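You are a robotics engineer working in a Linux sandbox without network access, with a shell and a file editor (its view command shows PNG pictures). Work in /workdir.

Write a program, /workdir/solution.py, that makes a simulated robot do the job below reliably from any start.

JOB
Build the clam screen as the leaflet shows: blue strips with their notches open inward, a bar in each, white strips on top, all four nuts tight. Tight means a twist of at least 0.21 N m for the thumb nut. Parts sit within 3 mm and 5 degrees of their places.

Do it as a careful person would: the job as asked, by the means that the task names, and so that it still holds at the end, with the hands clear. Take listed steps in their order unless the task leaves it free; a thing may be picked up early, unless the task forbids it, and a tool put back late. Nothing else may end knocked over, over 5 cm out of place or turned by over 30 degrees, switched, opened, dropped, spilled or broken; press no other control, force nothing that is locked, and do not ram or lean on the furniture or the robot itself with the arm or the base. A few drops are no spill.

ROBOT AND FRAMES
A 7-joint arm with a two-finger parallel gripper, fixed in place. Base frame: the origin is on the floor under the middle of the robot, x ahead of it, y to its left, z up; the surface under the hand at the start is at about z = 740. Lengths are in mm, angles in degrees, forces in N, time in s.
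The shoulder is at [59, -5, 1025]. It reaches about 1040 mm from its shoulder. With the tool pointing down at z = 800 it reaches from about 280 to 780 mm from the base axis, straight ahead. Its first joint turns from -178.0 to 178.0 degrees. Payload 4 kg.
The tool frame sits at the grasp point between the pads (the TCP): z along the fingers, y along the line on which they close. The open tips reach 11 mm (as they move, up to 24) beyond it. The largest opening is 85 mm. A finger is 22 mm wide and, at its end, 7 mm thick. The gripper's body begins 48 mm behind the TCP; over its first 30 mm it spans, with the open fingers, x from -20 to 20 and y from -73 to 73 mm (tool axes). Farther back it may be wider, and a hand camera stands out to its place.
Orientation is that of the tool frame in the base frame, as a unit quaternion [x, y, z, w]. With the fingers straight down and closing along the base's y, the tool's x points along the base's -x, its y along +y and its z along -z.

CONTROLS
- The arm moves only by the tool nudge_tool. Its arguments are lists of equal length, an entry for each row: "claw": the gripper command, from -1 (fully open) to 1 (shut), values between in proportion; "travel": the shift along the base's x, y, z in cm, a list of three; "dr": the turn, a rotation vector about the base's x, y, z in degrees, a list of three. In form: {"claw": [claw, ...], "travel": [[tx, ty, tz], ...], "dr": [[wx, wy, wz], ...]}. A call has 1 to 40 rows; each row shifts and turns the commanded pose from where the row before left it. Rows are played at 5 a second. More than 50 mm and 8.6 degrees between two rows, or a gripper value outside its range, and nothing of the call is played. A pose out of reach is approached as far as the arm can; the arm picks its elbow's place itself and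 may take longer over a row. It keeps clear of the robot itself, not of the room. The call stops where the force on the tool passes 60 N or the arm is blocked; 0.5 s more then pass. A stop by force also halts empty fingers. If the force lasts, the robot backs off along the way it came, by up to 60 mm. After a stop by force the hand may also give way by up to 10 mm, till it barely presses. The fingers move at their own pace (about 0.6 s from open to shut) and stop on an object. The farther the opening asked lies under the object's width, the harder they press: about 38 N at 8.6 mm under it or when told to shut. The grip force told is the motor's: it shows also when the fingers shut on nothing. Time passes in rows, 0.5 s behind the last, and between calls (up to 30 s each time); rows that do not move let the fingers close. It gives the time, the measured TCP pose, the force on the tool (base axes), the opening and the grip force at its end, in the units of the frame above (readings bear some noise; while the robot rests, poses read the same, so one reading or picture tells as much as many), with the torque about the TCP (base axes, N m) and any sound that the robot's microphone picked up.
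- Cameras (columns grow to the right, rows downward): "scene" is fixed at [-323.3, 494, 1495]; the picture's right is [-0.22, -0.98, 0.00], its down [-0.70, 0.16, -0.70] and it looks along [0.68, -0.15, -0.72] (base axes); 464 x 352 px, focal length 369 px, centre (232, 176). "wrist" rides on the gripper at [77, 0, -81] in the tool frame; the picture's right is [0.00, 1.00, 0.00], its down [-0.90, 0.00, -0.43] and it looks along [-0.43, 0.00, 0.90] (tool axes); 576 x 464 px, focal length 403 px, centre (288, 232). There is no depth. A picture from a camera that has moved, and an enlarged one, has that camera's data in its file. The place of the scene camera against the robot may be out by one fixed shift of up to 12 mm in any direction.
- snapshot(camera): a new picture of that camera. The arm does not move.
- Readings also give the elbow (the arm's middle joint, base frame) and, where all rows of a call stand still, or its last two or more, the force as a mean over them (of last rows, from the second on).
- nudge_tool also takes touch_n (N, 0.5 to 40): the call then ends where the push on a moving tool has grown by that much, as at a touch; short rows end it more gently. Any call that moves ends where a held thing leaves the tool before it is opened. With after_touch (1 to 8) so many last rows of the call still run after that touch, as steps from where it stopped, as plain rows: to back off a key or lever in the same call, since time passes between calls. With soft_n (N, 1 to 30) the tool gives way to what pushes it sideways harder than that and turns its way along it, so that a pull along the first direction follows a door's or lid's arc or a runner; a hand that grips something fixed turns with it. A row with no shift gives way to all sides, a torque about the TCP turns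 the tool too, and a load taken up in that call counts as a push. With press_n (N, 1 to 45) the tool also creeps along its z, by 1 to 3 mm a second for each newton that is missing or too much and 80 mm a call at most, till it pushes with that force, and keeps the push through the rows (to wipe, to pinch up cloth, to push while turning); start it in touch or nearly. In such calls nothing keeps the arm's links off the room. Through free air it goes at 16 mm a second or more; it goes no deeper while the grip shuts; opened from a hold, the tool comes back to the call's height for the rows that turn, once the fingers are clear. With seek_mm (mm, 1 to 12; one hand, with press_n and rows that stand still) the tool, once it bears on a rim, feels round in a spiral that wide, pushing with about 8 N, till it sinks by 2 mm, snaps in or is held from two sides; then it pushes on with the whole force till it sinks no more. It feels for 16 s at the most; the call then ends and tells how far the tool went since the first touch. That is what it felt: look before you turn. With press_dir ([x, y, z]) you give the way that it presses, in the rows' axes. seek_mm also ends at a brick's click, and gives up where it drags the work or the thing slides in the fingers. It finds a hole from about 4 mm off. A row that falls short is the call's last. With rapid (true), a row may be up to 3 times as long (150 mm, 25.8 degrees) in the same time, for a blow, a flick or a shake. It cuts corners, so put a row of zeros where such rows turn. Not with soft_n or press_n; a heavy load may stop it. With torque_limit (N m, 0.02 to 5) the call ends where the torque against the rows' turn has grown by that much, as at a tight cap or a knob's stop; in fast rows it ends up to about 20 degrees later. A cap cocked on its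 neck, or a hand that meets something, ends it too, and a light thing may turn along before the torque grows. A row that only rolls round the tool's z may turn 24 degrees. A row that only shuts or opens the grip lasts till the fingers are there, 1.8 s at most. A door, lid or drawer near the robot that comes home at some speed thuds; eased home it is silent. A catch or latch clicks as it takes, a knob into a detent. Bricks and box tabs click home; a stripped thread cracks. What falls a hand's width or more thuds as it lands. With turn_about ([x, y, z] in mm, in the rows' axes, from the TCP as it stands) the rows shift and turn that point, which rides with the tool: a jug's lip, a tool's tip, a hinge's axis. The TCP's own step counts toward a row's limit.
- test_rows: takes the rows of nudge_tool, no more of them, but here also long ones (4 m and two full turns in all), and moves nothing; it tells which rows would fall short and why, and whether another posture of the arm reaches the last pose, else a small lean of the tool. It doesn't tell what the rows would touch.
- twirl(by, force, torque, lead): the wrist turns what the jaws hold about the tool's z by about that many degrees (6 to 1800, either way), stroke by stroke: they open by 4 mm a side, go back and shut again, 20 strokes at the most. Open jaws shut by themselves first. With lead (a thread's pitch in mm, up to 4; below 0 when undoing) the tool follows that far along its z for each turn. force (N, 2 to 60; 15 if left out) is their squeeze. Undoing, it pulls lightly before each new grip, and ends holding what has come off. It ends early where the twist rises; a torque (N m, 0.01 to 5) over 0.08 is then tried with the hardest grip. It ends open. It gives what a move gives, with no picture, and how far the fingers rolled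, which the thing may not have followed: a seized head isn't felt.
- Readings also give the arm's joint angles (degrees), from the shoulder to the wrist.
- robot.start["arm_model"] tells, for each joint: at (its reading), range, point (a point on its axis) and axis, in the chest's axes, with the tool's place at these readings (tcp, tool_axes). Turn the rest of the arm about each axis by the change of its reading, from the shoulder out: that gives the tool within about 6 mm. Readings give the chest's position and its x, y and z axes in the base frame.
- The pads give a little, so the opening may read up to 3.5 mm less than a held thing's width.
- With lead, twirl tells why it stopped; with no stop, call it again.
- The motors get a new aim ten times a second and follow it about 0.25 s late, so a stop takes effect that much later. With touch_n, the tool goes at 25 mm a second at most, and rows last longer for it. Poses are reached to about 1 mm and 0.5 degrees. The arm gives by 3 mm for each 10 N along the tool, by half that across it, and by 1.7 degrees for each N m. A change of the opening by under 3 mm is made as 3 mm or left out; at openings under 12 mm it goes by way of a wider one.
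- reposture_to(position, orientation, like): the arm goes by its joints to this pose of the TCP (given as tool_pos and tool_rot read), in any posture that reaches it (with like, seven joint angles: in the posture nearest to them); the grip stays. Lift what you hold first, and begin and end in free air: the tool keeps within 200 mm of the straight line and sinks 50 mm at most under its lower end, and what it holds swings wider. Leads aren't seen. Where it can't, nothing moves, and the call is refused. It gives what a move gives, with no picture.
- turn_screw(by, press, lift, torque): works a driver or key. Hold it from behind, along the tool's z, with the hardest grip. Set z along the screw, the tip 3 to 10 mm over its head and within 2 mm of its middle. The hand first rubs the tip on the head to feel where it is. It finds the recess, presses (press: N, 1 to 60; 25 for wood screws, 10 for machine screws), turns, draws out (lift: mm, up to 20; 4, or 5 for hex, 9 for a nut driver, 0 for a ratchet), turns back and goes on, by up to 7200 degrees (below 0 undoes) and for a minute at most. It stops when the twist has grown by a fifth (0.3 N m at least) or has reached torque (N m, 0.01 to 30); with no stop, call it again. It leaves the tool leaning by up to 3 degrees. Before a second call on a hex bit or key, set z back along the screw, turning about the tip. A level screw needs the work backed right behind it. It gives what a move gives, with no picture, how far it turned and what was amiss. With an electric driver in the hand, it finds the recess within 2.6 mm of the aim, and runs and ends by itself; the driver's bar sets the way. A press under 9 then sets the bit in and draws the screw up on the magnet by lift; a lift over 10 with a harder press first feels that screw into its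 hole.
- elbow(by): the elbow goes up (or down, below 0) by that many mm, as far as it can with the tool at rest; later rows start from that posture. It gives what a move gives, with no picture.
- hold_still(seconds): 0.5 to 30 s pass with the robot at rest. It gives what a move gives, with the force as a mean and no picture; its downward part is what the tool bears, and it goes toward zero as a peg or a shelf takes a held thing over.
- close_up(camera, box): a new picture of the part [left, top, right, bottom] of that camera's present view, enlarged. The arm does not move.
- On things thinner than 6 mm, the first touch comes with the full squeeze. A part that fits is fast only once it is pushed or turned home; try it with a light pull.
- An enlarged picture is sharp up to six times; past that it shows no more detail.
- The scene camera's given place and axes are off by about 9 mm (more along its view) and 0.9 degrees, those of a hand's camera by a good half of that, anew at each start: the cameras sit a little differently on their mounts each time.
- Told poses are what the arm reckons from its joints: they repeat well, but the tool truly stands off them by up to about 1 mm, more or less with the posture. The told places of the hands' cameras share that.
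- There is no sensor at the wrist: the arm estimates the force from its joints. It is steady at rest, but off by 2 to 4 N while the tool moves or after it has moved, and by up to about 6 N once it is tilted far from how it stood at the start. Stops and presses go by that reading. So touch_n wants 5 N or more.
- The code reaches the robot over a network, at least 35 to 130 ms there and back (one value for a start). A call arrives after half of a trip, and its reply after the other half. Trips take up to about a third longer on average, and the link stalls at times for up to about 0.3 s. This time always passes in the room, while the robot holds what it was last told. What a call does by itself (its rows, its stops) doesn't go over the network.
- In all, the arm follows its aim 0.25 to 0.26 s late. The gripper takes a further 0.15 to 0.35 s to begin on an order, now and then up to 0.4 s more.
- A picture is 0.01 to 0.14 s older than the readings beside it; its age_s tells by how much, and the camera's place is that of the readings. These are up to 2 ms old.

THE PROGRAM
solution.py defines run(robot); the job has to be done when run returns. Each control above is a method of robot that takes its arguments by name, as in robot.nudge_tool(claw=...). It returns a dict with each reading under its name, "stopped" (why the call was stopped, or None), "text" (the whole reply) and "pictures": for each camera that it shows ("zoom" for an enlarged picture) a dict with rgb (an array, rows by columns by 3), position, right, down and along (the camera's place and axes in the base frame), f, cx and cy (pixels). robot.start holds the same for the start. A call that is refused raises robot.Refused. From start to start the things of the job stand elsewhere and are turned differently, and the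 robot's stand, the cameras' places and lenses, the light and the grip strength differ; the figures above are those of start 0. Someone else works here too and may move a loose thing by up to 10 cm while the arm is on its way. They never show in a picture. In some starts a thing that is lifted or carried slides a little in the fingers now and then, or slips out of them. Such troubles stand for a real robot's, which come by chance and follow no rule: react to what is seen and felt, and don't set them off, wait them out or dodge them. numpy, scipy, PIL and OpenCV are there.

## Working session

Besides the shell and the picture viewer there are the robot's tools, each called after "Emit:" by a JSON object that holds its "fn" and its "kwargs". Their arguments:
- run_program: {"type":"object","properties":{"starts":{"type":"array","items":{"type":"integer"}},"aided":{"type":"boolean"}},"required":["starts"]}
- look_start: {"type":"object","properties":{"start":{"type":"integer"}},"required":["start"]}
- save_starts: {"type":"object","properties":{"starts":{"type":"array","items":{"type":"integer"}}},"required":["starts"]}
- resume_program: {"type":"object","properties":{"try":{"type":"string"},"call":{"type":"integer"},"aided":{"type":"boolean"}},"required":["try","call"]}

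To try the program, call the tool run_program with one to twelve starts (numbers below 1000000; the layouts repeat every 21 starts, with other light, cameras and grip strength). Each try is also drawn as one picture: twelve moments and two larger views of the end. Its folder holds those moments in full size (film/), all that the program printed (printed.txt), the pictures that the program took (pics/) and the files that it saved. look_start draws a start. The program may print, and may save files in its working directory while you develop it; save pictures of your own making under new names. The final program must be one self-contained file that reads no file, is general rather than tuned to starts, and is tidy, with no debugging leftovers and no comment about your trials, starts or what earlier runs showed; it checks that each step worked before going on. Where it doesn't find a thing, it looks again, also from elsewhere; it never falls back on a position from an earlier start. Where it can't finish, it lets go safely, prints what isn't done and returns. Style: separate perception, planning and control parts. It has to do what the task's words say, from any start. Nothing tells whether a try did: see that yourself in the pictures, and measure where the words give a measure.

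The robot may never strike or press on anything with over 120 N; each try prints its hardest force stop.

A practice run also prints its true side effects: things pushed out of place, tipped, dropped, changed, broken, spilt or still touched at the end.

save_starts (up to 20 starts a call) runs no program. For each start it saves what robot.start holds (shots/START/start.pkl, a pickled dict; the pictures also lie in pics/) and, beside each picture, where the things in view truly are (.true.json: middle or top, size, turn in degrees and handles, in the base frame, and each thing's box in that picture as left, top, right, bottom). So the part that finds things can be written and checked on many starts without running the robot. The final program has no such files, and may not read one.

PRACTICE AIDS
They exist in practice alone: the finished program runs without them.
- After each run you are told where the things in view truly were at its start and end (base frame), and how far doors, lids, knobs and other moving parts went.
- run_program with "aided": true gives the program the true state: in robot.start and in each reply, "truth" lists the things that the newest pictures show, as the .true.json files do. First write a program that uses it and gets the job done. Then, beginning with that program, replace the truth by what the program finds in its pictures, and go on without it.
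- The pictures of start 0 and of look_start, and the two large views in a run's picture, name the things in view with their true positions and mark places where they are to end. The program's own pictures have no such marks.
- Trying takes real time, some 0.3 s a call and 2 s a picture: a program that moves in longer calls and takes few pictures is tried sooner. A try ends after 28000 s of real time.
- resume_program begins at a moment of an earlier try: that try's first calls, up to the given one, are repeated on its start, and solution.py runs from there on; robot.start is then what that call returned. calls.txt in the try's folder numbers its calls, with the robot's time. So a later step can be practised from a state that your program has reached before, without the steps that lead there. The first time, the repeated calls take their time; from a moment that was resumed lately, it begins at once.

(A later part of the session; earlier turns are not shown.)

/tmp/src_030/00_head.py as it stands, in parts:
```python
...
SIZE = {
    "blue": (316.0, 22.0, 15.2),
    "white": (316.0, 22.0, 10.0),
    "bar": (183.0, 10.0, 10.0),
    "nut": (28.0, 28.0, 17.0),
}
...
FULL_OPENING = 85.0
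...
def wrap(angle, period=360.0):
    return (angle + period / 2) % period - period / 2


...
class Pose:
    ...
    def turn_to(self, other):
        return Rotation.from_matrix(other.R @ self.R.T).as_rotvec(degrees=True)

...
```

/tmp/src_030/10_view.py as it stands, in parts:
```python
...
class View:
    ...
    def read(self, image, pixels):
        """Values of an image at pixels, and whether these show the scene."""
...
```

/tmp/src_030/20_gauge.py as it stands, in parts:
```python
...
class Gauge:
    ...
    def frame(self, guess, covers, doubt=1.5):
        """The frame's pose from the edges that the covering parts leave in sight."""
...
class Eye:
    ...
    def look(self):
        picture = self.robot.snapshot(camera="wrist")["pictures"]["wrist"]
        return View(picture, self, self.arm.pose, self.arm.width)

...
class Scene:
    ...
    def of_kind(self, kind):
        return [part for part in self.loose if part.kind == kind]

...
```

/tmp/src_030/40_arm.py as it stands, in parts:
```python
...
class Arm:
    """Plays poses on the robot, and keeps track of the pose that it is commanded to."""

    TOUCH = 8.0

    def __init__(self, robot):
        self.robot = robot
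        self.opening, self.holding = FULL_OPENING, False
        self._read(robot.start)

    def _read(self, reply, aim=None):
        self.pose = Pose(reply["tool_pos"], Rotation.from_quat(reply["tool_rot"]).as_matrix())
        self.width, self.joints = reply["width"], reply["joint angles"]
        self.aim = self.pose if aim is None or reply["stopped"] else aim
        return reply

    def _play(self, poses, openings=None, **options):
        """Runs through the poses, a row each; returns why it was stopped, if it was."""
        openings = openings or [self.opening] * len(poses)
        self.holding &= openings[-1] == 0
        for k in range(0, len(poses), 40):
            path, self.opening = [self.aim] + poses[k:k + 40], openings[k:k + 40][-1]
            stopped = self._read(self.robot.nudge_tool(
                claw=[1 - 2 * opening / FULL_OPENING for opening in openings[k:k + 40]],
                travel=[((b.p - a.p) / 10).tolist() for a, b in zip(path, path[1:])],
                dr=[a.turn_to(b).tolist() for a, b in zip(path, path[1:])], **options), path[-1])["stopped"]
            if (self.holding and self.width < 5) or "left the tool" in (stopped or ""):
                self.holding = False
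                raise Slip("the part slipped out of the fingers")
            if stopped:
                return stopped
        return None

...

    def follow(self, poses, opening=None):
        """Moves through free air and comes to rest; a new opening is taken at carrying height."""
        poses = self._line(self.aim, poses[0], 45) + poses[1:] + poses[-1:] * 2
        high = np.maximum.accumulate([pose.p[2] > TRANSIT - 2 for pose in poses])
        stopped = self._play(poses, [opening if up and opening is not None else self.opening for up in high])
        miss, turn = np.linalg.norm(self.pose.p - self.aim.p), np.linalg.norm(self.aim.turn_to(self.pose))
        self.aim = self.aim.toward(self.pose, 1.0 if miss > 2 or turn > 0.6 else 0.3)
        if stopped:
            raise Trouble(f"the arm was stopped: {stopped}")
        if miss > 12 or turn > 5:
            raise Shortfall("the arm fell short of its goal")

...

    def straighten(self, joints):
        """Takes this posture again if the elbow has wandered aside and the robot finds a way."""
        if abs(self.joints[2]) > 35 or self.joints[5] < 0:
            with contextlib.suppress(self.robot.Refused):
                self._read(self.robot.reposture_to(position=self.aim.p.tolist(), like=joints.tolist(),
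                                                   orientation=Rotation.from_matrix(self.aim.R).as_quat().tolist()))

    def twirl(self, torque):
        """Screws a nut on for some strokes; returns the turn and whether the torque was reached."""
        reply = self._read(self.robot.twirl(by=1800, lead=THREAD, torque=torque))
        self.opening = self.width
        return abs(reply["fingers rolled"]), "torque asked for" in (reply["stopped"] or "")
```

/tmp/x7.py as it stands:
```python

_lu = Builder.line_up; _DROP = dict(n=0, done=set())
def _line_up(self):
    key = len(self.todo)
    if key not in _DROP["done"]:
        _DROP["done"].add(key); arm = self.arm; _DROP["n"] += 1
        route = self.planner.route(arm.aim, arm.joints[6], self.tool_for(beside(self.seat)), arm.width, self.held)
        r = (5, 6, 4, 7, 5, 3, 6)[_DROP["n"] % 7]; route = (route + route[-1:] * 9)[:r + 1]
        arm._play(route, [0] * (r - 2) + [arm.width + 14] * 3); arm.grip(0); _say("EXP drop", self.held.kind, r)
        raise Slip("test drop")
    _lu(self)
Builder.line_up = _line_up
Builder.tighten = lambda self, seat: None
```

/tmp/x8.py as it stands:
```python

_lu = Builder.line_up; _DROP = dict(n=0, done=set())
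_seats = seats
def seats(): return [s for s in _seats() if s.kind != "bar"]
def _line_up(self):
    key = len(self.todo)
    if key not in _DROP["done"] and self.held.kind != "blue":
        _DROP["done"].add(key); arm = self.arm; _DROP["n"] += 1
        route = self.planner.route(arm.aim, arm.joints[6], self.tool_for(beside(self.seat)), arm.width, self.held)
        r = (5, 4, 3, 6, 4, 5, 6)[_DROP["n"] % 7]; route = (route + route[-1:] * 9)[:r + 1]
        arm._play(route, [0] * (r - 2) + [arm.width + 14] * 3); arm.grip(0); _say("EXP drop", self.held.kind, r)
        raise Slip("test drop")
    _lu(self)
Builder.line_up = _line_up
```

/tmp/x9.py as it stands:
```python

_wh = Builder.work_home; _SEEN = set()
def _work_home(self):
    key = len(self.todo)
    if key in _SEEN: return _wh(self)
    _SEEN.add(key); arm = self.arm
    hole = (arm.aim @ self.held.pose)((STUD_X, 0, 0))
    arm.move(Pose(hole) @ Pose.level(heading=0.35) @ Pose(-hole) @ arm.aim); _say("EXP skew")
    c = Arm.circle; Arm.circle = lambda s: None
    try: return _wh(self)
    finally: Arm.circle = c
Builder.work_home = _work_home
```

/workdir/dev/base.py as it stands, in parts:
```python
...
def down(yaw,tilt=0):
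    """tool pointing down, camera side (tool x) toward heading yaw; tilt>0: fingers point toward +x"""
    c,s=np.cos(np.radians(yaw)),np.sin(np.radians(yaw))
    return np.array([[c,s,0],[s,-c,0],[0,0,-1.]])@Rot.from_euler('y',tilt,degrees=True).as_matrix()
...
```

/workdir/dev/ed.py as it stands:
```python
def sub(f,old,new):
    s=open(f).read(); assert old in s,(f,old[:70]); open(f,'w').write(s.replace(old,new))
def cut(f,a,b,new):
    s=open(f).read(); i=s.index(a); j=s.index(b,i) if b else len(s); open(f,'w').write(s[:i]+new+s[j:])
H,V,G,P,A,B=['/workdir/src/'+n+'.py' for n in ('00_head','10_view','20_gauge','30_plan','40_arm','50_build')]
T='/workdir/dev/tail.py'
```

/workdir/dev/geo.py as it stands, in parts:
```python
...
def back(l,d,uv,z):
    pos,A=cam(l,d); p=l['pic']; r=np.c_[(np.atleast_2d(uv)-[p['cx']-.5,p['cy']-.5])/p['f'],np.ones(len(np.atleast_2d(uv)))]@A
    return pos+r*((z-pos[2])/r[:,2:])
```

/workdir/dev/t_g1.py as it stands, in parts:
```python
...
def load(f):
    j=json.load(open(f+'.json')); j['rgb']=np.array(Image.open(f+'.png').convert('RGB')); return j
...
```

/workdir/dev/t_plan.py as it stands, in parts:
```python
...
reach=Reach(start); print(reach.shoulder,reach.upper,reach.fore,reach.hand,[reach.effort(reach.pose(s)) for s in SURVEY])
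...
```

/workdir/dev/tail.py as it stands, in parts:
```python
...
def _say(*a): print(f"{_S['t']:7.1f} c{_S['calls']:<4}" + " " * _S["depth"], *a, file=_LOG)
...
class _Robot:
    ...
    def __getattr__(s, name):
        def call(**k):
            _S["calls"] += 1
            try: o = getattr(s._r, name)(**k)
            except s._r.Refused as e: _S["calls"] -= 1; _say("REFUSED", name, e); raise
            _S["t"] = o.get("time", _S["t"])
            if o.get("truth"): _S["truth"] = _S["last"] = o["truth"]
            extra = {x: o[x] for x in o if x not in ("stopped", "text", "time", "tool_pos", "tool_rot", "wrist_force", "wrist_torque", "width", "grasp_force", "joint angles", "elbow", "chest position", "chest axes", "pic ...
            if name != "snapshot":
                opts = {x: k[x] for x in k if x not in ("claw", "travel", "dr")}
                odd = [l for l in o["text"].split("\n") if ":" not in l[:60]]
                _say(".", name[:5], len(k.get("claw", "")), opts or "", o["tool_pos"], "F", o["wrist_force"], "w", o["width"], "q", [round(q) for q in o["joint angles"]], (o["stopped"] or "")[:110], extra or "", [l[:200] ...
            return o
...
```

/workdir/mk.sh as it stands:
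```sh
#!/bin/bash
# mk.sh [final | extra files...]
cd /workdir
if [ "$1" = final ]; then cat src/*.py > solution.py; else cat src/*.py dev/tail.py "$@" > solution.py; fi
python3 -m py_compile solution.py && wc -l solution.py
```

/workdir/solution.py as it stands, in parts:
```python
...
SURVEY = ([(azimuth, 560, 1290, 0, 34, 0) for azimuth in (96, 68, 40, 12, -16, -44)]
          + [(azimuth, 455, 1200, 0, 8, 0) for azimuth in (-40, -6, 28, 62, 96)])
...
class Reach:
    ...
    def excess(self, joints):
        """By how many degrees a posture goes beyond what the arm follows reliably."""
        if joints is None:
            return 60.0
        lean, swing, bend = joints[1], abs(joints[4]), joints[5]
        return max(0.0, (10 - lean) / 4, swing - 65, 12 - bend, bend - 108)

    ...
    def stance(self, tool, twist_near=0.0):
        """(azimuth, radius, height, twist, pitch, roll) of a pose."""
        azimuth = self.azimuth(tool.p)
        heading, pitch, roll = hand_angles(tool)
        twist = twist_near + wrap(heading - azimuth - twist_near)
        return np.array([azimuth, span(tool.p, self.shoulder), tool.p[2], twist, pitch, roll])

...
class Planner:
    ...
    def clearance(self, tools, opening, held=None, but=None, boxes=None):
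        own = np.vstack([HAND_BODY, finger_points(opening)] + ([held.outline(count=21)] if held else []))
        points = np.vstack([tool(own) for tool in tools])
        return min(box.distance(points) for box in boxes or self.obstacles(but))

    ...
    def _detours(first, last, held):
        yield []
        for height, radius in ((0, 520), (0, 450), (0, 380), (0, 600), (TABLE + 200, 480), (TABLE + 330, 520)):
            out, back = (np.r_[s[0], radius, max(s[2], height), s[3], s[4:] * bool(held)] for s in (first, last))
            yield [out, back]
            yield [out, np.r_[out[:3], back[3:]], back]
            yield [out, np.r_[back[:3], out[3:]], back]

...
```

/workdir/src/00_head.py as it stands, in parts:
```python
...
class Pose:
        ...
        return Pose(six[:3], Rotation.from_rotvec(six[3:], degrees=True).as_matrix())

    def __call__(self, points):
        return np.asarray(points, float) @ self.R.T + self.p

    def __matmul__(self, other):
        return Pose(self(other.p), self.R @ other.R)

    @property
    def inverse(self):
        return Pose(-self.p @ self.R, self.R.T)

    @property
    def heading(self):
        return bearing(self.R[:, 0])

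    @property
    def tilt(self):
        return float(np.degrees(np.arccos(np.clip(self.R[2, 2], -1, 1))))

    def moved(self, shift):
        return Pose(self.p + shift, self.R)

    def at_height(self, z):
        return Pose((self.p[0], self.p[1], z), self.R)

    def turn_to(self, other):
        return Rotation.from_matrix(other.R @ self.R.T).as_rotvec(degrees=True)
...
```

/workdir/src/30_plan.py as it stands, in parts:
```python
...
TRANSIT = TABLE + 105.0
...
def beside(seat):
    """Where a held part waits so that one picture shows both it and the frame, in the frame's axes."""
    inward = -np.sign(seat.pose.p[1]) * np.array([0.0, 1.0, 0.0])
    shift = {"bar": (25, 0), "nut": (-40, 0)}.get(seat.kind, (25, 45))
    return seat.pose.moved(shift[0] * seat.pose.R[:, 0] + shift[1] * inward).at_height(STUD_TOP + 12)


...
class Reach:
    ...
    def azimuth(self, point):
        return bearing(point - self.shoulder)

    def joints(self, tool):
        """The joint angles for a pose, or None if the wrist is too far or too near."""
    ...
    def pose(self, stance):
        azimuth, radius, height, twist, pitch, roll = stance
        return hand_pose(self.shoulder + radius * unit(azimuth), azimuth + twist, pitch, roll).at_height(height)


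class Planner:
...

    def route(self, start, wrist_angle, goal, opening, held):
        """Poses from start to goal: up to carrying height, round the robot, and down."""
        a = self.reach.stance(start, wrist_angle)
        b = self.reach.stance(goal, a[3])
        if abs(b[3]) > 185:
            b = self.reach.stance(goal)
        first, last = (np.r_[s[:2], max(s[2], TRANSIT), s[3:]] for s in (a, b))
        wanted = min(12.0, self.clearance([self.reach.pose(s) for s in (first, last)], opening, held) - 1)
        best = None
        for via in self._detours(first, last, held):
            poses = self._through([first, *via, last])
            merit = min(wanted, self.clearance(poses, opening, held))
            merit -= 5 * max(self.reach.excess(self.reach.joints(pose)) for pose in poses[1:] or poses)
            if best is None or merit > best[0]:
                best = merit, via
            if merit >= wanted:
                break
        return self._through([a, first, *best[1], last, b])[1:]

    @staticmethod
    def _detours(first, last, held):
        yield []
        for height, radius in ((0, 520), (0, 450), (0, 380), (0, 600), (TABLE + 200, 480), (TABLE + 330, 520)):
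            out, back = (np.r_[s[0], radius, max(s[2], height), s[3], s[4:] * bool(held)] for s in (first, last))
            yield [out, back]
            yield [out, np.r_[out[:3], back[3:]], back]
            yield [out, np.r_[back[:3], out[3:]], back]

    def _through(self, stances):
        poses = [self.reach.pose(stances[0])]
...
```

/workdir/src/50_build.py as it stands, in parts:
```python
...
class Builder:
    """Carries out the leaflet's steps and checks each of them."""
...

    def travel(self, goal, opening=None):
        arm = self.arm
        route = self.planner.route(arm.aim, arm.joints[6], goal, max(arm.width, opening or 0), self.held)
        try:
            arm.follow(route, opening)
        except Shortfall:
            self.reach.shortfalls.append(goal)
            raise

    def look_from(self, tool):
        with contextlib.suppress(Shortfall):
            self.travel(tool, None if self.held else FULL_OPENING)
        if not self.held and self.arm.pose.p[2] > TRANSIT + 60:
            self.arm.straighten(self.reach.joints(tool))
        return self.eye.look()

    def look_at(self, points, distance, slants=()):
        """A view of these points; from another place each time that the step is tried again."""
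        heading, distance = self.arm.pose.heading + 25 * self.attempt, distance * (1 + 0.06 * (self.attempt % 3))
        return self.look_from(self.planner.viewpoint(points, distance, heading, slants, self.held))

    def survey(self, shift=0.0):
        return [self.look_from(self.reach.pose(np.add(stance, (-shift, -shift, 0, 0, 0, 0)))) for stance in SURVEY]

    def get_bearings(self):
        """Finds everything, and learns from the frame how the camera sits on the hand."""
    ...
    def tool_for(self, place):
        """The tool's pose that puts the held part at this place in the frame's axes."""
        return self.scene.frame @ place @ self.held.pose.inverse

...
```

```bash
cd /workdir && cat > /tmp/e.py <<'EOF'
exec(open('dev/ed.py').read())
sub(P,'''    def route(self, start, wrist_angle, goal, opening, held):
        """Poses from start to goal: up to carrying height, round the robot, and down."""''','''    def routes(self, start, wrist_angle, goal, opening, held):
        """Ways from start to goal, up to carrying height, round the robot and down: the clear ones, or else the best."""''')
sub(P,'''            if merit >= wanted:
                break
        return self._through([a, first, *best[1], last, b])[1:]
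''','''            if merit >= wanted:
                yield self._through([a, first, *via, last, b])[1:]
        if best[0] < wanted:
            yield self._through([a, first, *best[1], last, b])[1:]
''')
cut(A,'    def _play(self','            if (self.holding and self.width < 5)','''    def _rows(self, poses, openings):
        path = [self.aim] + poses
        return {"claw": [1 - 2 * opening / FULL_OPENING for opening in openings],
                "travel": [((b.p - a.p) / 10).tolist() for a, b in zip(path, poses)],
                "dr": [a.turn_to(b).tolist() for a, b in zip(path, poses)]}

    def _play(self, poses, openings=None, **options):
        """Runs through the poses, a row each; returns why it was stopped, if it was."""
        openings = openings or [self.opening] * len(poses)
        self.holding &= openings[-1] == 0
        for k in range(0, len(poses), self.ROWS):
            path, grips = poses[k:k + self.ROWS], openings[k:k + self.ROWS]
            stopped = self._read(self.robot.nudge_tool(**self._rows(path, grips), **options), path[-1])["stopped"]
            self.opening = grips[-1]
''')
sub(A,'    TOUCH = 8.0\n','    ROWS = 40\n    TOUCH = 8.0\n')
sub(A,'''    def follow(self, poses, opening=None):''','''    def passes(self, poses):
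        """Whether the robot can follow these poses without reaching a joint's end or meeting its own body."""
        poses = poses[::-1][::len(poses) // self.ROWS + 1][::-1]
        return "fall short" not in self.robot.test_rows(**self._rows(poses, [self.opening] * len(poses)))["text"]

    def follow(self, poses, opening=None):''')
cut(A,'    def straighten(self, joints):','    def twirl(','''    @property
    def contorted(self):
        """Whether the elbow has wandered aside or the wrist has flipped."""
        return abs(self.joints[2]) > 35 or self.joints[5] < 0

    def straighten(self, joints):
        """Takes the posture nearest to these joint angles, if the robot finds a way; the tool ends where it is."""
        with contextlib.suppress(self.robot.Refused):
            self._read(self.robot.reposture_to(position=self.aim.p.tolist(), like=joints.tolist(),
                                               orientation=Rotation.from_matrix(self.aim.R).as_quat().tolist()))

''')
cut(B,'    def travel(self','    def look_at(','''    def travel(self, goal, opening=None):
        arm = self.arm
        routes = self.planner.routes(arm.aim, arm.joints[6], goal, max(arm.width, opening or 0), self.held)
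        first = next(routes)
        route = first if arm.passes(first) else next(filter(arm.passes, routes), first)
        try:
            arm.follow(route, opening)
        except Shortfall:
            self.reach.shortfalls.append(goal)
            raise

    def look_from(self, tool):
        """A view from this pose, or from as near as the arm gets; high up, a poor posture is mended first."""
        try:
            self.travel(tool, None if self.held else FULL_OPENING)
            hampered = self.arm.contorted
        except Shortfall:
            hampered = True
        if hampered and not self.held and self.arm.pose.p[2] > TRANSIT + 60:
            self.arm.straighten(self.reach.joints(tool))
        return self.eye.look()

''')
for f in ('/tmp/x7.py','/tmp/x8.py'):
    sub(f,'self.planner.route(arm.aim, arm.joints[6], self.tool_for(beside(self.seat)), arm.width, self.held)','next(self.planner.routes(arm.aim, arm.joints[6], self.tool_for(beside(self.seat)), arm.width, self.held))')
sub(T,'''            if name != "snapshot":''','''            if name == "test_rows":
                if "fall short" in o["text"]: _say("? test", o["text"][:200])
            elif name != "snapshot":''')
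EOF
python3 /tmp/e.py; grep -n "\.route(" dev/*.py src/*.py /tmp/x9.py; sed -n 1,50p src/40_arm.py
```

```text
dev/t_plan.py:22:            R=pl.route(a,wrap(a.heading-reach.azimuth(a.p)),b,22,held); c=pl.clearance([r for r in R if r.p[2]>TRANSIT-1],22,held)
# ------------------------------------------------------------------- control

class Arm:
    """Plays poses on the robot, and keeps track of the pose that it is commanded to."""

    ROWS = 40
    TOUCH = 8.0

    def __init__(self, robot):
        self.robot = robot
        self.opening, self.holding = FULL_OPENING, False
        self._read(robot.start)

    def _read(self, reply, aim=None):
        self.pose = Pose(reply["tool_pos"], Rotation.from_quat(reply["tool_rot"]).as_matrix())
        self.width, self.joints = reply["width"], reply["joint angles"]
        self.aim = self.pose if aim is None or reply["stopped"] else aim
        return reply

    def _rows(self, poses, openings):
        path = [self.aim] + poses
        return {"claw": [1 - 2 * opening / FULL_OPENING for opening in openings],
                "travel": [((b.p - a.p) / 10).tolist() for a, b in zip(path, poses)],
                "dr": [a.turn_to(b).tolist() for a, b in zip(path, poses)]}

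    def _play(self, poses, openings=None, **options):
        """Runs through the poses, a row each; returns why it was stopped, if it was."""
        openings = openings or [self.opening] * len(poses)
        self.holding &= openings[-1] == 0
        for k in range(0, len(poses), self.ROWS):
            path, grips = poses[k:k + self.ROWS], openings[k:k + self.ROWS]
            stopped = self._read(self.robot.nudge_tool(**self._rows(path, grips), **options), path[-1])["stopped"]
            self.opening = grips[-1]
            if (self.holding and self.width < 5) or "left the tool" in (stopped or ""):
                self.holding = False
                raise Slip("the part slipped out of the fingers")
            if stopped:
                return stopped
        return None

    @staticmethod
    def _line(start, goal, pace):
        count = max(np.linalg.norm(goal.p - start.p) / pace, np.linalg.norm(start.turn_to(goal)) / 7.5, 1)
        return [start.toward(goal, share) for share in np.linspace(0, 1, int(np.ceil(count)) + 1)[1:]]

    def passes(self, poses):
        """Whether the robot can follow these poses without reaching a joint's end or meeting its own body."""
        poses = poses[::-1][::len(poses) // self.ROWS + 1][::-1]
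        return "fall short" not in self.robot.test_rows(**self._rows(poses, [self.opening] * len(poses)))["text"]
```

Emit:
{"fn": "save_starts", "kwargs": {"starts": [3008,3029,3050,3001,3022,3043,3019,3040,3061,3014,3035,3056,3015,3036,3057,3005,3026,3047,3006,3027]}}

```text
shots/3008: start.pkl, pics/000_scene.true.json, pics/000_wrist.true.json
shots/3029: start.pkl, pics/000_scene.true.json, pics/000_wrist.true.json
shots/3050: start.pkl, pics/000_scene.true.json, pics/000_wrist.true.json
shots/3001: start.pkl, pics/000_scene.true.json, pics/000_wrist.true.json
shots/3022: start.pkl, pics/000_scene.true.json, pics/000_wrist.true.json
shots/3043: start.pkl, pics/000_scene.true.json, pics/000_wrist.true.json
shots/3019: start.pkl, pics/000_scene.true.json, pics/000_wrist.true.json
shots/3040: start.pkl, pics/000_scene.true.json, pics/000_wrist.true.json
shots/3061: start.pkl, pics/000_scene.true.json, pics/000_wrist.true.json
shots/3014: start.pkl, pics/000_scene.true.json, pics/000_wrist.true.json
shots/3035: start.pkl, pics/000_scene.true.json, pics/000_wrist.true.json
shots/3056: start.pkl, pics/000_scene.true.json, pics/000_wrist.true.json
shots/3015: start.pkl, pics/000_scene.true.json, pics/000_wrist.true.json
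shots/3036: start.pkl, pics/000_scene.true.json, pics/000_wrist.true.json
shots/3057: start.pkl, pics/000_scene.true.json, pics/000_wrist.true.json
shots/3005: start.pkl, pics/000_scene.true.json, pics/000_wrist.true.json
shots/3026: start.pkl, pics/000_scene.true.json, pics/000_wrist.true.json
shots/3047: start.pkl, pics/000_scene.true.json, pics/000_wrist.true.json
shots/3006: start.pkl, pics/000_scene.true.json, pics/000_wrist.true.json
shots/3027: start.pkl, pics/000_scene.true.json, pics/000_wrist.true.json
```

```bash
cd /workdir && cat > /tmp/e.py <<'EOF'
exec(open('dev/ed.py').read())
sub(P,'yield self._through([a, first, *via, last, b])[1:]','yield self._through([a, first, *via, last, b])[1:] or [goal]')
sub(P,'yield self._through([a, first, *best[1], last, b])[1:]','yield self._through([a, first, *best[1], last, b])[1:] or [goal]')
sub('dev/t_plan.py','R=pl.route(a,wrap(a.heading-reach.azimuth(a.p)),b,22,held)','R=next(pl.routes(a,wrap(a.heading-reach.azimuth(a.p)),b,22,held))')
EOF
python3 /tmp/e.py; python3 - <<'EOF'
import pickle,glob,numpy as np
for f in sorted(glob.glob('/workdir/shots/3*/start.pkl')):
    n=int(f.split('/')[3])
    if n<3000: continue
    s=pickle.load(open(f,'rb')); p=s['tool_pos']; print(n,n%21,p,round(np.hypot(p[0]-60,p[1])),[round(x) for x in s['joint angles']],[round(x) for x in s['pictures']['scene']['position']], s['chest position'])
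EOF
```

```text
3001 19 [102.0, 448.4, 1053.8] 450 [82, 20, -4, 81, 1, 79, 94] [340, 55, 1901] [-0.2, -0.0, 1025.0]
3005 2 [438.7, 137.9, 1046.9] 403 [-22, 24, -62, 89, 21, 80, 139] [22, 208, 1892] [0.1, 0.0, 1024.8]
3006 3 [270.4, 371.9, 1087.0] 427 [60, 16, 0, 80, 0, 84, 120] [434, -58, 1820] [0.1, 0.1, 1024.9]
3008 5 [457.8, 46.3, 1026.0] 400 [-37, 26, -64, 93, 24, 77, 150] [12, 335, 1854] [0.0, 0.1, 1024.7]
3014 11 [91.6, 365.1, 1097.9] 366 [83, 7, -2, 89, 0, 84, 95] [166, 293, 1841] [-0.1, -0.2, 1024.7]
3015 12 [480.9, -78.9, 1028.5] 428 [17, 20, 40, 90, -13, 75, -156] [72, 264, 1845] [-0.0, 0.1, 1024.7]
3019 16 [-45.3, 373.5, 1062.4] 388 [79, 14, -34, 90, 8, 78, 66] [199, 238, 1881] [-0.1, 0.0, 1024.9]
3022 19 [21.3, 447.3, 1090.2] 449 [96, 19, 1, 76, -1, 86, 86] [294, -10, 1874] [0.2, 0.0, 1024.8]
3026 2 [404.5, 187.9, 1049.5] 392 [0, 15, -36, 91, 9, 76, 142] [-52, 292, 1872] [-0.0, 0.0, 1024.9]
3027 3 [501.4, 210.0, 1002.3] 489 [5, 30, -33, 79, 16, 75, 141] [111, 238, 1849] [0.0, -0.1, 1024.7]
3029 5 [8.9, 376.1, 1088.7] 380 [97, 9, 0, 88, 0, 82, 82] [44, 260, 1857] [-0.0, 0.3, 1024.7]
3035 11 [415.0, 198.1, 1087.7] 407 [5, 16, -32, 83, 8, 84, 143] [50, 422, 1807] [0.1, 0.1, 1024.8]
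3036 12 [140.1, 438.0, 1000.5] 445 [80, 21, 0, 89, 0, 70, 101] [644, -539, 1462] [-0.0, 0.3, 1024.7]
3040 16 [404.2, 219.2, 1086.2] 408 [7, 16, -34, 83, 9, 84, 139] [12, 300, 1831] [-0.1, 0.1, 1024.7]
3043 19 [269.2, 372.4, 1008.8] 427 [59, 18, -2, 92, 1, 70, 119] [534, -769, 1701] [0.0, -0.1, 1024.7]
3047 2 [497.6, 176.7, 1031.4] 472 [-1, 28, -37, 79, 16, 79, 144] [22, 292, 1900] [0.1, 0.1, 1024.6]
3050 5 [457.6, 44.6, 1079.9] 400 [-42, 39, -92, 85, 39, 95, 134] [197, 248, 1893] [0.1, -0.1, 1024.9]
3056 11 [371.6, 270.5, 1083.8] 413 [33, 14, -10, 83, 2, 83, 137] [32, 479, 1796] [0.2, -0.2, 1024.9]
3057 12 [302.7, 345.8, 1065.3] 422 [54, 16, -2, 84, 0, 80, 125] [481, -101, 1843] [-0.1, -0.1, 1024.6]
3061 16 [119.9, 443.6, 1064.9] 448 [85, 19, 4, 80, -2, 81, 99] [287, 144, 1874] [0.0, 0.0, 1024.8]
```

```bash
cd /workdir && cat > /tmp/x12.py <<'EOF'

def _build(self):
    self.get_bearings()
    print("frame", self.scene.frame.p[:2].round(1), round(self.scene.frame.heading, 1), {k: len(self.scene.of_kind(k)) for k in SIZE})
Builder.build = _build
EOF
./mk.sh /tmp/x12.py
```

```text
2209 solution.py
```

Emit:
{"fn": "run_program", "kwargs": {"starts": [134,3019,3029,3022,3014], "aided": true}}

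```text
start 134: the program ran to its end; ended at 89 s after 55 calls; force stops 0; side effects: none; picture: runs/035_start134/film.png
truly, at the start (base frame, mm): screen frame middle [402.0, 526.0, 769.0], turned -54.0 degrees; steel bar middle [-30.0, 767.0, 750.0], turned -60.0 degrees; steel bar middle [-18.0, 740.0, 750.0], turned -60.0 degrees; steel bar middle [-2.0, 714.0, 750.0], turned -60.0 degrees; steel bar middle [16.0, 690.0, 750.0], turned -60.0 degrees; steel bar middle [31.0, 664.0, 750.0], turned -60.0 degrees; steel bar middle [44.0, 637.0, 750.0], turned -60.0 degrees; steel bar middle [56.0, 609.0, 750.0], turned -60.0 degrees; steel bar middle [72.0, 584.0, 750.0], turned -60.0 degrees; notched strip middle [483.0, 296.0, 748.0], turned 47.0 degrees; clamp strip middle [575.0, 195.0, 745.0], turned -120.0 degrees; notched strip middle [510.0, 254.0, 748.0], turned 44.0 degrees; clamp strip middle [761.0, 213.0, 745.0], turned 37.0 degrees; thumb nut middle [366.0, 305.0, 748.0], turned 74.0 degrees; thumb nut middle [285.0, 401.0, 748.0], turned 76.0 degrees; thumb nut middle [210.0, 414.0, 748.0], turned -39.0 degrees
truly, at the end (base frame, mm): screen frame middle [402.0, 526.0, 769.0], turned -54.0 degrees; steel bar middle [-30.0, 767.0, 750.0], turned -60.0 degrees; steel bar middle [-18.0, 740.0, 750.0], turned -60.0 degrees; steel bar middle [-2.0, 714.0, 750.0], turned -60.0 degrees; steel bar middle [16.0, 690.0, 750.0], turned -60.0 degrees; steel bar middle [31.0, 664.0, 750.0], turned -60.0 degrees; steel bar middle [44.0, 637.0, 750.0], turned -60.0 degrees; steel bar middle [56.0, 609.0, 750.0], turned -60.0 degrees; steel bar middle [72.0, 584.0, 750.0], turned -60.0 degrees; notched strip middle [483.0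, 296.0, 748.0], turned 47.0 degrees; clamp strip middle [575.0, 195.0, 745.0], turned -120.0 degrees; notched strip middle [510.0, 254.0, 748.0], turned 44.0 degrees; clamp strip middle [761.0, 213.0, 745.0], turned 37.0 degrees; thumb nut middle [366.0, 305.0, 748.0], turned 74.0 degrees; thumb nut middle [285.0, 401.0, 748.0], turned 76.0 degrees; thumb nut middle [210.0, 414.0, 748.0], turned -39.0 degrees
frame [404.  526.4] 125.6 {'blue': 2, 'white': 2, 'bar': 7, 'nut': 4}
troubles: 0

start 3019: the program ran to its end; ended at 99 s after 57 calls; force stops 0; side effects: none; picture: runs/035_start3019/film.png
truly, at the start (base frame, mm): screen frame middle [380.0, 414.0, 769.0], turned -44.0 degrees; steel bar middle [62.0, 738.0, 750.0], turned -50.0 degrees; steel bar middle [79.0, 713.0, 750.0], turned -50.0 degrees; steel bar middle [100.0, 691.0, 750.0], turned -50.0 degrees; steel bar middle [122.0, 670.0, 750.0], turned -50.0 degrees; steel bar middle [142.0, 648.0, 750.0], turned -50.0 degrees; steel bar middle [159.0, 623.0, 750.0], turned -50.0 degrees; steel bar middle [176.0, 599.0, 750.0], turned -50.0 degrees; steel bar middle [197.0, 577.0, 750.0], turned -50.0 degrees; notched strip middle [475.0, 223.0, 748.0], turned 46.0 degrees; clamp strip middle [617.0, 207.0, 745.0], turned 44.0 degrees; notched strip middle [536.0, 189.0, 748.0], turned 44.0 degrees; clamp strip middle [651.0, 48.0, 745.0], turned 75.0 degrees; thumb nut middle [192.0, 361.0, 748.0], turned -97.0 degrees; thumb nut middle [243.0, 298.0, 748.0], turned -42.0 degrees; thumb nut middle [41.0, 442.0, 748.0], turned -120.0 degrees
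truly, at the end (base frame, mm): screen frame middle [380.0, 414.0, 769.0], turned -44.0 degrees; steel bar middle [62.0, 738.0, 750.0], turned -50.0 degrees; steel bar middle [79.0, 713.0, 750.0], turned -50.0 degrees; steel bar middle [100.0, 691.0, 750.0], turned -50.0 degrees; steel bar middle [122.0, 670.0, 750.0], turned -50.0 degrees; steel bar middle [142.0, 648.0, 750.0], turned -50.0 degrees; steel bar middle [159.0, 623.0, 750.0], turned -50.0 degrees; steel bar middle [176.0, 599.0, 750.0], turned -50.0 degrees; steel bar middle [197.0, 577.0, 750.0], turned -50.0 degrees; notched strip middle [475.0, 223.0, 748.0], turned 46.0 degrees; clamp strip middle [617.0, 207.0, 745.0], turned 44.0 degrees; notched strip middle [536.0, 189.0, 748.0], turned 44.0 degrees; clamp strip middle [651.0, 48.0, 745.0], turned 75.0 degrees; thumb nut middle [192.0, 361.0, 748.0], turned -97.0 degrees; thumb nut middle [243.0, 298.0, 748.0], turned -42.0 degrees; thumb nut middle [41.0, 442.0, 748.0], turned -120.0 degrees
frame [380.  413.8] 135.9 {'blue': 2, 'white': 2, 'bar': 8, 'nut': 4}
troubles: 0

start 3029: the program ran to its end; ended at 88 s after 55 calls; force stops 0; side effects: none; picture: runs/035_start3029/film.png
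truly, at the start (base frame, mm): screen frame middle [421.0, 483.0, 769.0], turned -35.0 degrees; steel bar middle [37.0, 735.0, 750.0], turned -16.0 degrees; steel bar middle [65.0, 724.0, 750.0], turned -16.0 degrees; steel bar middle [94.0, 717.0, 750.0], turned -16.0 degrees; steel bar middle [124.0, 712.0, 750.0], turned -16.0 degrees; steel bar middle [153.0, 704.0, 750.0], turned -16.0 degrees; steel bar middle [181.0, 693.0, 750.0], turned -16.0 degrees; steel bar middle [209.0, 682.0, 750.0], turned -16.0 degrees; steel bar middle [238.0, 676.0, 750.0], turned -16.0 degrees; notched strip middle [527.0, 264.0, 748.0], turned 46.0 degrees; clamp strip middle [594.0, 177.0, 745.0], turned 44.0 degrees; notched strip middle [541.0, 204.0, 748.0], turned 43.0 degrees; clamp strip middle [660.0, 57.0, 745.0], turned -116.0 degrees; thumb nut middle [351.0, 260.0, 748.0], turned 152.0 degrees; thumb nut middle [251.0, 303.0, 748.0], turned 0.0 degrees; thumb nut middle [340.0, 334.0, 748.0], turned -124.0 degrees
truly, at the end (base frame, mm): screen frame middle [421.0, 483.0, 769.0], turned -35.0 degrees; steel bar middle [37.0, 735.0, 750.0], turned -16.0 degrees; steel bar middle [65.0, 724.0, 750.0], turned -16.0 degrees; steel bar middle [94.0, 717.0, 750.0], turned -16.0 degrees; steel bar middle [124.0, 712.0, 750.0], turned -16.0 degrees; steel bar middle [153.0, 704.0, 750.0], turned -16.0 degrees; steel bar middle [181.0, 693.0, 750.0], turned -16.0 degrees; steel bar middle [209.0, 682.0, 750.0], turned -16.0 degrees; steel bar middle [238.0, 676.0, 750.0], turned -16.0 degrees; notched strip middle [527.0, 264.0, 748.0], turned 46.0 degrees; clamp strip middle [594.0, 177.0, 745.0], turned 44.0 degrees; notched strip middle [541.0, 204.0, 748.0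], turned 43.0 degrees; clamp strip middle [660.0, 57.0, 745.0], turned -116.0 degrees; thumb nut middle [351.0, 260.0, 748.0], turned 152.0 degrees; thumb nut middle [251.0, 303.0, 748.0], turned 0.0 degrees; thumb nut middle [340.0, 334.0, 748.0], turned -124.0 degrees
frame [421.1 483.4] 144.6 {'blue': 2, 'white': 2, 'bar': 7, 'nut': 4}
troubles: 0

start 3022: the program ran to its end; ended at 91 s after 57 calls; force stops 0; side effects: none; picture: runs/035_start3022/film.png
truly, at the start (base frame, mm): screen frame middle [374.0, 489.0, 769.0], turned -135.0 degrees; steel bar middle [95.0, 765.0, 750.0], turned -34.0 degrees; steel bar middle [118.0, 746.0, 750.0], turned -34.0 degrees; steel bar middle [143.0, 730.0, 750.0], turned -34.0 degrees; steel bar middle [170.0, 716.0, 750.0], turned -34.0 degrees; steel bar middle [195.0, 699.0, 750.0], turned -34.0 degrees; steel bar middle [218.0, 680.0, 750.0], turned -34.0 degrees; steel bar middle [242.0, 661.0, 750.0], turned -34.0 degrees; steel bar middle [267.0, 645.0, 750.0], turned -34.0 degrees; notched strip middle [547.0, 215.0, 748.0], turned 45.0 degrees; clamp strip middle [628.0, 155.0, 745.0], turned 40.0 degrees; notched strip middle [591.0, 194.0, 748.0], turned 44.0 degrees; clamp strip middle [763.0, 92.0, 745.0], turned 11.0 degrees; thumb nut middle [493.0, 312.0, 748.0], turned 141.0 degrees; thumb nut middle [309.0, 231.0, 748.0], turned 70.0 degrees; thumb nut middle [435.0, 182.0, 748.0], turned 75.0 degrees
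truly, at the end (base frame, mm): screen frame middle [374.0, 489.0, 769.0], turned -135.0 degrees; steel bar middle [195.0, 699.0, 750.0], turned -34.0 degrees; steel bar middle [267.0, 645.0, 750.0], turned -34.0 degrees; notched strip middle [547.0, 215.0, 748.0], turned 45.0 degrees; clamp strip middle [628.0, 155.0, 745.0], turned 40.0 degrees; notched strip middle [591.0, 194.0, 748.0], turned 44.0 degrees; clamp strip middle [763.0, 92.0, 745.0], turned 11.0 degrees; thumb nut middle [493.0, 312.0, 748.0], turned 141.0 degrees; thumb nut middle [309.0, 231.0, 748.0], turned 70.0 degrees; thumb nut middle [435.0, 182.0, 748.0], turned 75.0 degrees; thumb nut middle [460.0, 357.0, 748.0], turned -154.0 degrees; bar rack middle [181.0, 706.0, 746.0], turned -34.0 degrees
frame [373.9 490.2] 44.5 {'blue': 2, 'white': 2, 'bar': 8, 'nut': 4}
troubles: 0

start 3014: the program ran to its end; ended at 92 s after 57 calls; force stops 0; side effects: none; picture: runs/035_start3014/film.png
truly, at the start (base frame, mm): screen frame middle [412.0, 419.0, 769.0], turned -41.0 degrees; steel bar middle [124.0, 764.0, 750.0], turned -42.0 degrees; steel bar middle [144.0, 742.0, 750.0], turned -42.0 degrees; steel bar middle [167.0, 722.0, 750.0], turned -42.0 degrees; steel bar middle [192.0, 705.0, 750.0], turned -42.0 degrees; steel bar middle [214.0, 685.0, 750.0], turned -42.0 degrees; steel bar middle [234.0, 663.0, 750.0], turned -42.0 degrees; steel bar middle [255.0, 641.0, 750.0], turned -42.0 degrees; steel bar middle [278.0, 622.0, 750.0], turned -42.0 degrees; notched strip middle [574.0, 271.0, 748.0], turned 45.0 degrees; clamp strip middle [662.0, 152.0, 745.0], turned 46.0 degrees; notched strip middle [572.0, 183.0, 748.0], turned 50.0 degrees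; clamp strip middle [733.0, 85.0, 745.0], turned 45.0 degrees; thumb nut middle [117.0, 564.0, 748.0], turned 89.0 degrees; thumb nut middle [234.0, 378.0, 748.0], turned 150.0 degrees; thumb nut middle [366.0, 227.0, 748.0], turned -167.0 degrees
truly, at the end (base frame, mm): screen frame middle [412.0, 419.0, 769.0], turned -41.0 degrees; steel bar middle [124.0, 764.0, 750.0], turned -42.0 degrees; steel bar middle [144.0, 742.0, 750.0], turned -42.0 degrees; steel bar middle [167.0, 722.0, 750.0], turned -42.0 degrees; steel bar middle [192.0, 705.0, 750.0], turned -42.0 degrees; steel bar middle [214.0, 685.0, 750.0], turned -42.0 degrees; steel bar middle [234.0, 663.0, 750.0], turned -42.0 degrees; steel bar middle [255.0, 641.0, 750.0], turned -42.0 degrees; steel bar middle [278.0, 622.0, 750.0], turned -42.0 degrees; notched strip middle [574.0, 271.0, 748.0], turned 45.0 degrees; clamp strip middle [662.0, 152.0, 745.0], turned 46.0 degrees; notched strip middle [572.0, 183.0, 748.0], turned 50.0 degrees; thumb nut middle [117.0, 564.0, 748.0], turned 89.0 degrees; thumb nut middle [234.0, 378.0, 748.0], turned 150.0 degrees; thumb nut middle [366.0, 227.0, 748.0], turned -167.0 degrees; thumb nut middle [395.0, 158.0, 748.0], turned -4.0 degrees
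frame [412.5 419.1] 138.8 {'blue': 2, 'white': 2, 'bar': 8, 'nut': 4}
troubles: 0
```

```bash
cd /workdir && for r in runs/035*; do echo == $r; grep -h "? test\|out of reach\|repos\|REFUSED" $r/log.txt | sed 's/  */ /g' | cut -c1-200; grep -m1 nudge $r/log.txt | sed 's/  */ /g' | cut -c1-200;  grep leaflet $r/log.txt | sed 's/  */ /g' | cut -c1-400; done
```

```text
== runs/035_start134
 0.0 c1 ? test would fall short: row 3, 4, 5, 6, 7, 8, 9, 10, 11, 12, 13 (row 3: the arm would meet the robot's body; short by 19.0 mm and 6.0 degrees; another posture of the arm reaches the last pose
 2.0 c2 . nudge 15 [25.6, 405.3, 1116.3] F [-0.2, -0.2, 0.7] w 85.1 q [108, 12, 22, 81, -10, 87, 81] {'out of reach, approached as far as the arm can': "row 3 (row 3: the arm would meet the robot's bo
 6.1 c3 . repos 0 {'position': [25.6, 405.3, 1116.3], 'like': [96.00000000000001, 12.762648708418679, 0.0, 56.457755359928555, -1.0884738558034733e-14, 76.77959593165274, 1.038792016488866e-15], 'orie
 32.9 c33 REFUSED reposture_to it found no way there; nothing moved
 2.0 c2 . nudge 15 [25.6, 405.3, 1116.3] F [-0.2, -0.2, 0.7] w 85.1 q [108, 12, 22, 81, -10, 87, 81] {'out of reach, approached as far as the arm can': "row 3 (row 3: the arm would meet the robot's bo
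 60.1 c52 leaflet [461.22 692.91 740. 48.75 0. 0. ] [('bar', 0.96), ('bar', 0.8), ('bar', 0.93), ('bar', 0.92), ('bar', 0.9), ('white', 0.96), ('white', 0.96), ('blue', 0.95), ('blue', 0.93), ('bar', 0.96), ('nut', 0.96), ('bar', 0.95), ('nut', 0.96), ('nut', 0.95), ('nut', 0.95)]
== runs/035_start3014
 6.3 c2 REFUSED reposture_to it found no way there; nothing moved
 11.4 c6 . repos 0 {'position': [269.62578461903746, 519.0460709901806, 1290.06], 'like': [68.0, 12.772419342272483, 0.0, 56.441985093057845, 1.5199544746981254e-15, 76.78559556466968, 6.0945790130170
 23.8 c19 . repos 0 {'position': [462.75120173275127, -389.2360812199269, 1289.73], 'like': [-44.00000000000001, 12.772419342272508, 0.0, 56.44198509305782, 3.705756722578679e-15, 76.78559556466969, 5
 35.7 c32 . repos 0 {'position': [273.53669274730623, 401.55880832556824, 1199.91], 'like': [62.0, 14.673001672332873, 0.0, 61.56725857952353, 4.700085021039376e-16, 95.75973974814359, -6.700308471499
 6.3 c2 . nudge 15 [1.0, 556.7, 1290.6] F [0.5, 0.5, -0.4] w 85.2 q [65, 19, -52, 55, 24, 80, -13] 
 63.7 c54 leaflet [594.74 551.11 740. 41.63 0. 0. ] [('bar', 0.94), ('bar', 0.94), ('bar', 0.94), ('bar', 0.94), ('bar', 0.94), ('bar', 0.94), ('bar', 0.94), ('bar', 0.93), ('blue', 0.99), ('blue', 0.98), ('white', 0.95), ('white', 0.95), ('nut', 0.97), ('nut', 0.97), ('nut', 0.96), ('nut', 0.96)]
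== runs/035_start3019
 5.1 c2 REFUSED reposture_to it found no way there; nothing moved
 10.9 c6 . repos 0 {'position': [269.86578461903747, 519.0060709901807, 1290.0], 'like': [68.0, 12.748484305071267, 0.0, 56.52105684603549, 1.5202987124635478e-15, 76.7304588488932, 4.716182764348504e
 24.6 c19 . repos 0 {'position': [462.69120173275127, -388.88608121992695, 1289.94], 'like': [-44.00000000000001, 12.748484305071305, 0.0, 56.52105684603546, 3.706595998645571e-15, 76.73045884889322, 
 37.5 c32 . repos 0 {'position': [273.3566927473062, 401.6388083255682, 1199.82], 'like': [62.0, 14.65415341831561, 0.0, 61.6370571314738, 4.699665340375008e-16, 95.70878945021059, -3.503254319522079e
 5.1 c2 . nudge 15 [1.4, 556.7, 1289.9] F [-0.5, 0.3, -0.2] w 85.2 q [64, 19, -55, 55, 25, 79, -13] 
 69.1 c54 leaflet [478.31 619.15 740. 44.13 0. 0. ] [('bar', 0.93), ('bar', 0.94), ('bar', 0.94), ('bar', 0.93), ('bar', 0.92), ('bar', 0.92), ('bar', 0.92), ('blue', 0.98), ('white', 0.96), ('white', 0.96), ('blue', 0.85), ('bar', 0.96), ('nut', 0.96), ('nut', 0.95), ('nut', 0.95), ('nut', 0.95)]
== runs/035_start3022
 5.8 c2 REFUSED reposture_to it found no way there; nothing moved
 10.7 c6 . repos 0 {'position': [270.0157846190375, 519.1860709901807, 1290.15], 'like': [68.0, 12.76007864299536, 0.0, 56.47750435904571, 1.5200989960897926e-15, 76.76241699795894, 4.277795180247087e
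 23.1 c19 . repos 0 {'position': [462.9912017327512, -388.88608121992695, 1289.7], 'like': [-44.0, 12.76007864299536, 0.0, 56.4775043590457, 1.1677003755550665e-15, 76.76241699795892, 2.63528831340435
 34.7 c32 . repos 0 {'position': [273.8366927473062, 401.7288083255682, 1199.8799999999999], 'like': [62.0, 14.663035836868943, 0.0, 61.59813654353671, 4.699912307847542e-16, 95.73882761959433, 1.0928
 5.8 c2 . nudge 15 [1.7, 556.2, 1290.8] F [0.5, -0.1, -3.4] w 85.2 q [67, 18, -47, 55, 20, 79, -11] 
 63.7 c54 leaflet [575.45 562.59 740. 43.5 0. 0. ] [('bar', 0.94), ('bar', 0.94), ('bar', 0.94), ('bar', 0.94), ('bar', 0.94), ('bar', 0.93), ('bar', 0.93), ('bar', 0.93), ('blue', 0.99), ('blue', 0.98), ('white', 0.96), ('white', 0.96), ('nut', 0.97), ('nut', 0.97), ('nut', 0.96), ('nut', 0.96)]
== runs/035_start3029
 5.6 c2 REFUSED reposture_to it found no way there; nothing moved
 31.3 c32 REFUSED reposture_to it found no way there; nothing moved
 5.6 c2 . nudge 15 [1.9, 557.2, 1290.5] F [-1.0, -2.4, 0.2] w 85.2 q [71, 16, -39, 55, 16, 78, -8] 
 58.5 c51 leaflet [441.96 679.58 740. 45.5 0. 0. ] [('bar', 0.94), ('bar', 0.94), ('bar', 0.94), ('bar', 0.93), ('bar', 0.93), ('bar', 0.93), ('bar', 0.77), ('blue', 0.99), ('blue', 0.92), ('white', 0.96), ('white', 0.95), ('nut', 0.97), ('nut', 0.96), ('nut', 0.96), ('nut', 0.96)]
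```

```bash
cd /workdir && cat > /tmp/e.py <<'EOF'
exec(open('dev/ed.py').read())
cut(P,'    def routes(self','    @staticmethod\n    def _detours','''    def routes(self, start, wrist_angle, goal, opening, held):
        """Ways from start to goal, up to carrying height, round the robot and down; the clear ones or the best."""
        a = self.reach.stance(start, wrist_angle)
        b = self.reach.stance(goal, a[3])
        if abs(b[3]) > 185:
            b = self.reach.stance(goal)
        first, last = (np.r_[s[:2], max(s[2], TRANSIT), s[3:]] for s in (a, b))
        wanted = min(12.0, self.clearance([self.reach.pose(s) for s in (first, last)], opening, held) - 1)
        rated = []
        for via in self._detours(first, last, held):
            poses = self._through([first, *via, last])
            merit = min(wanted, self.clearance(poses, opening, held))
            merit -= 5 * max(self.reach.excess(self.reach.joints(pose)) for pose in poses[1:] or poses)
            rated.append((merit, self._through([a, first, *via, last, b])[1:] or [goal]))
            if merit >= wanted:
                yield rated[-1][1]
        rated.sort(key=lambda item: -item[0])
        yield from (route for merit, route in rated if rated[0][0] - 3 < merit < wanted)

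''')
EOF
python3 /tmp/e.py; ./mk.sh /tmp/x12.py; cat > /tmp/t.py <<'EOF'
import pickle,numpy as np
exec(open('/workdir/solution.py').read().split('# ---- dev logging')[0])
s=pickle.load(open('/workdir/shots/3029/start.pkl','rb'))
class R: start=s
b=Builder(R)
a=b.reach.pose((94.68,376.45,1082.2,85.32,0,0))
for r in b.planner.routes(a,85.4,b.reach.pose(SURVEY[0]),85,None):
    print(len(r),[np.round(b.reach.stance(p)).tolist()[1:5] for p in r[1:8:3]])
EOF
python3 /tmp/t.py
```

```text
2208 solution.py
13 [[405.0, 1114.0, 72.0, 5.0], [447.0, 1162.0, 53.0, 13.0], [489.0, 1210.0, 33.0, 21.0]]
```

```bash
cd /workdir && cat > /tmp/e.py <<'EOF'
exec(open('dev/ed.py').read())
sub(P,'''            yield [out, np.r_[back[:3], out[3:]], back]
''','''            yield [out, np.r_[back[:3], out[3:]], back]
            yield [np.r_[out[:3], back[3:]]]
''')
EOF
python3 /tmp/e.py; ./mk.sh /tmp/x7.py; python3 /tmp/t.py; cp -r src /tmp/src_035
```

```text
2217 solution.py
13 [[405.0, 1114.0, 72.0, 5.0], [447.0, 1162.0, 53.0, 13.0], [489.0, 1210.0, 33.0, 21.0]]
18 [[400.0, 1082.0, 71.0, -0.0], [436.0, 1082.0, 50.0, -0.0], [472.0, 1082.0, 28.0, -0.0]]
18 [[414.0, 1082.0, 71.0, -0.0], [470.0, 1082.0, 50.0, -0.0], [525.0, 1082.0, 28.0, -0.0]]
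18 [[394.0, 1082.0, 71.0, -0.0], [420.0, 1082.0, 50.0, -0.0], [445.0, 1082.0, 28.0, -0.0]]
18 [[400.0, 1082.0, 71.0, -0.0], [436.0, 1082.0, 50.0, -0.0], [472.0, 1082.0, 28.0, -0.0]]
18 [[389.0, 1082.0, 71.0, -0.0], [407.0, 1082.0, 50.0, -0.0], [425.0, 1082.0, 28.0, -0.0]]
19 [[377.0, 1082.0, 71.0, -0.0], [378.0, 1082.0, 50.0, -0.0], [379.0, 1082.0, 28.0, -0.0]]
```

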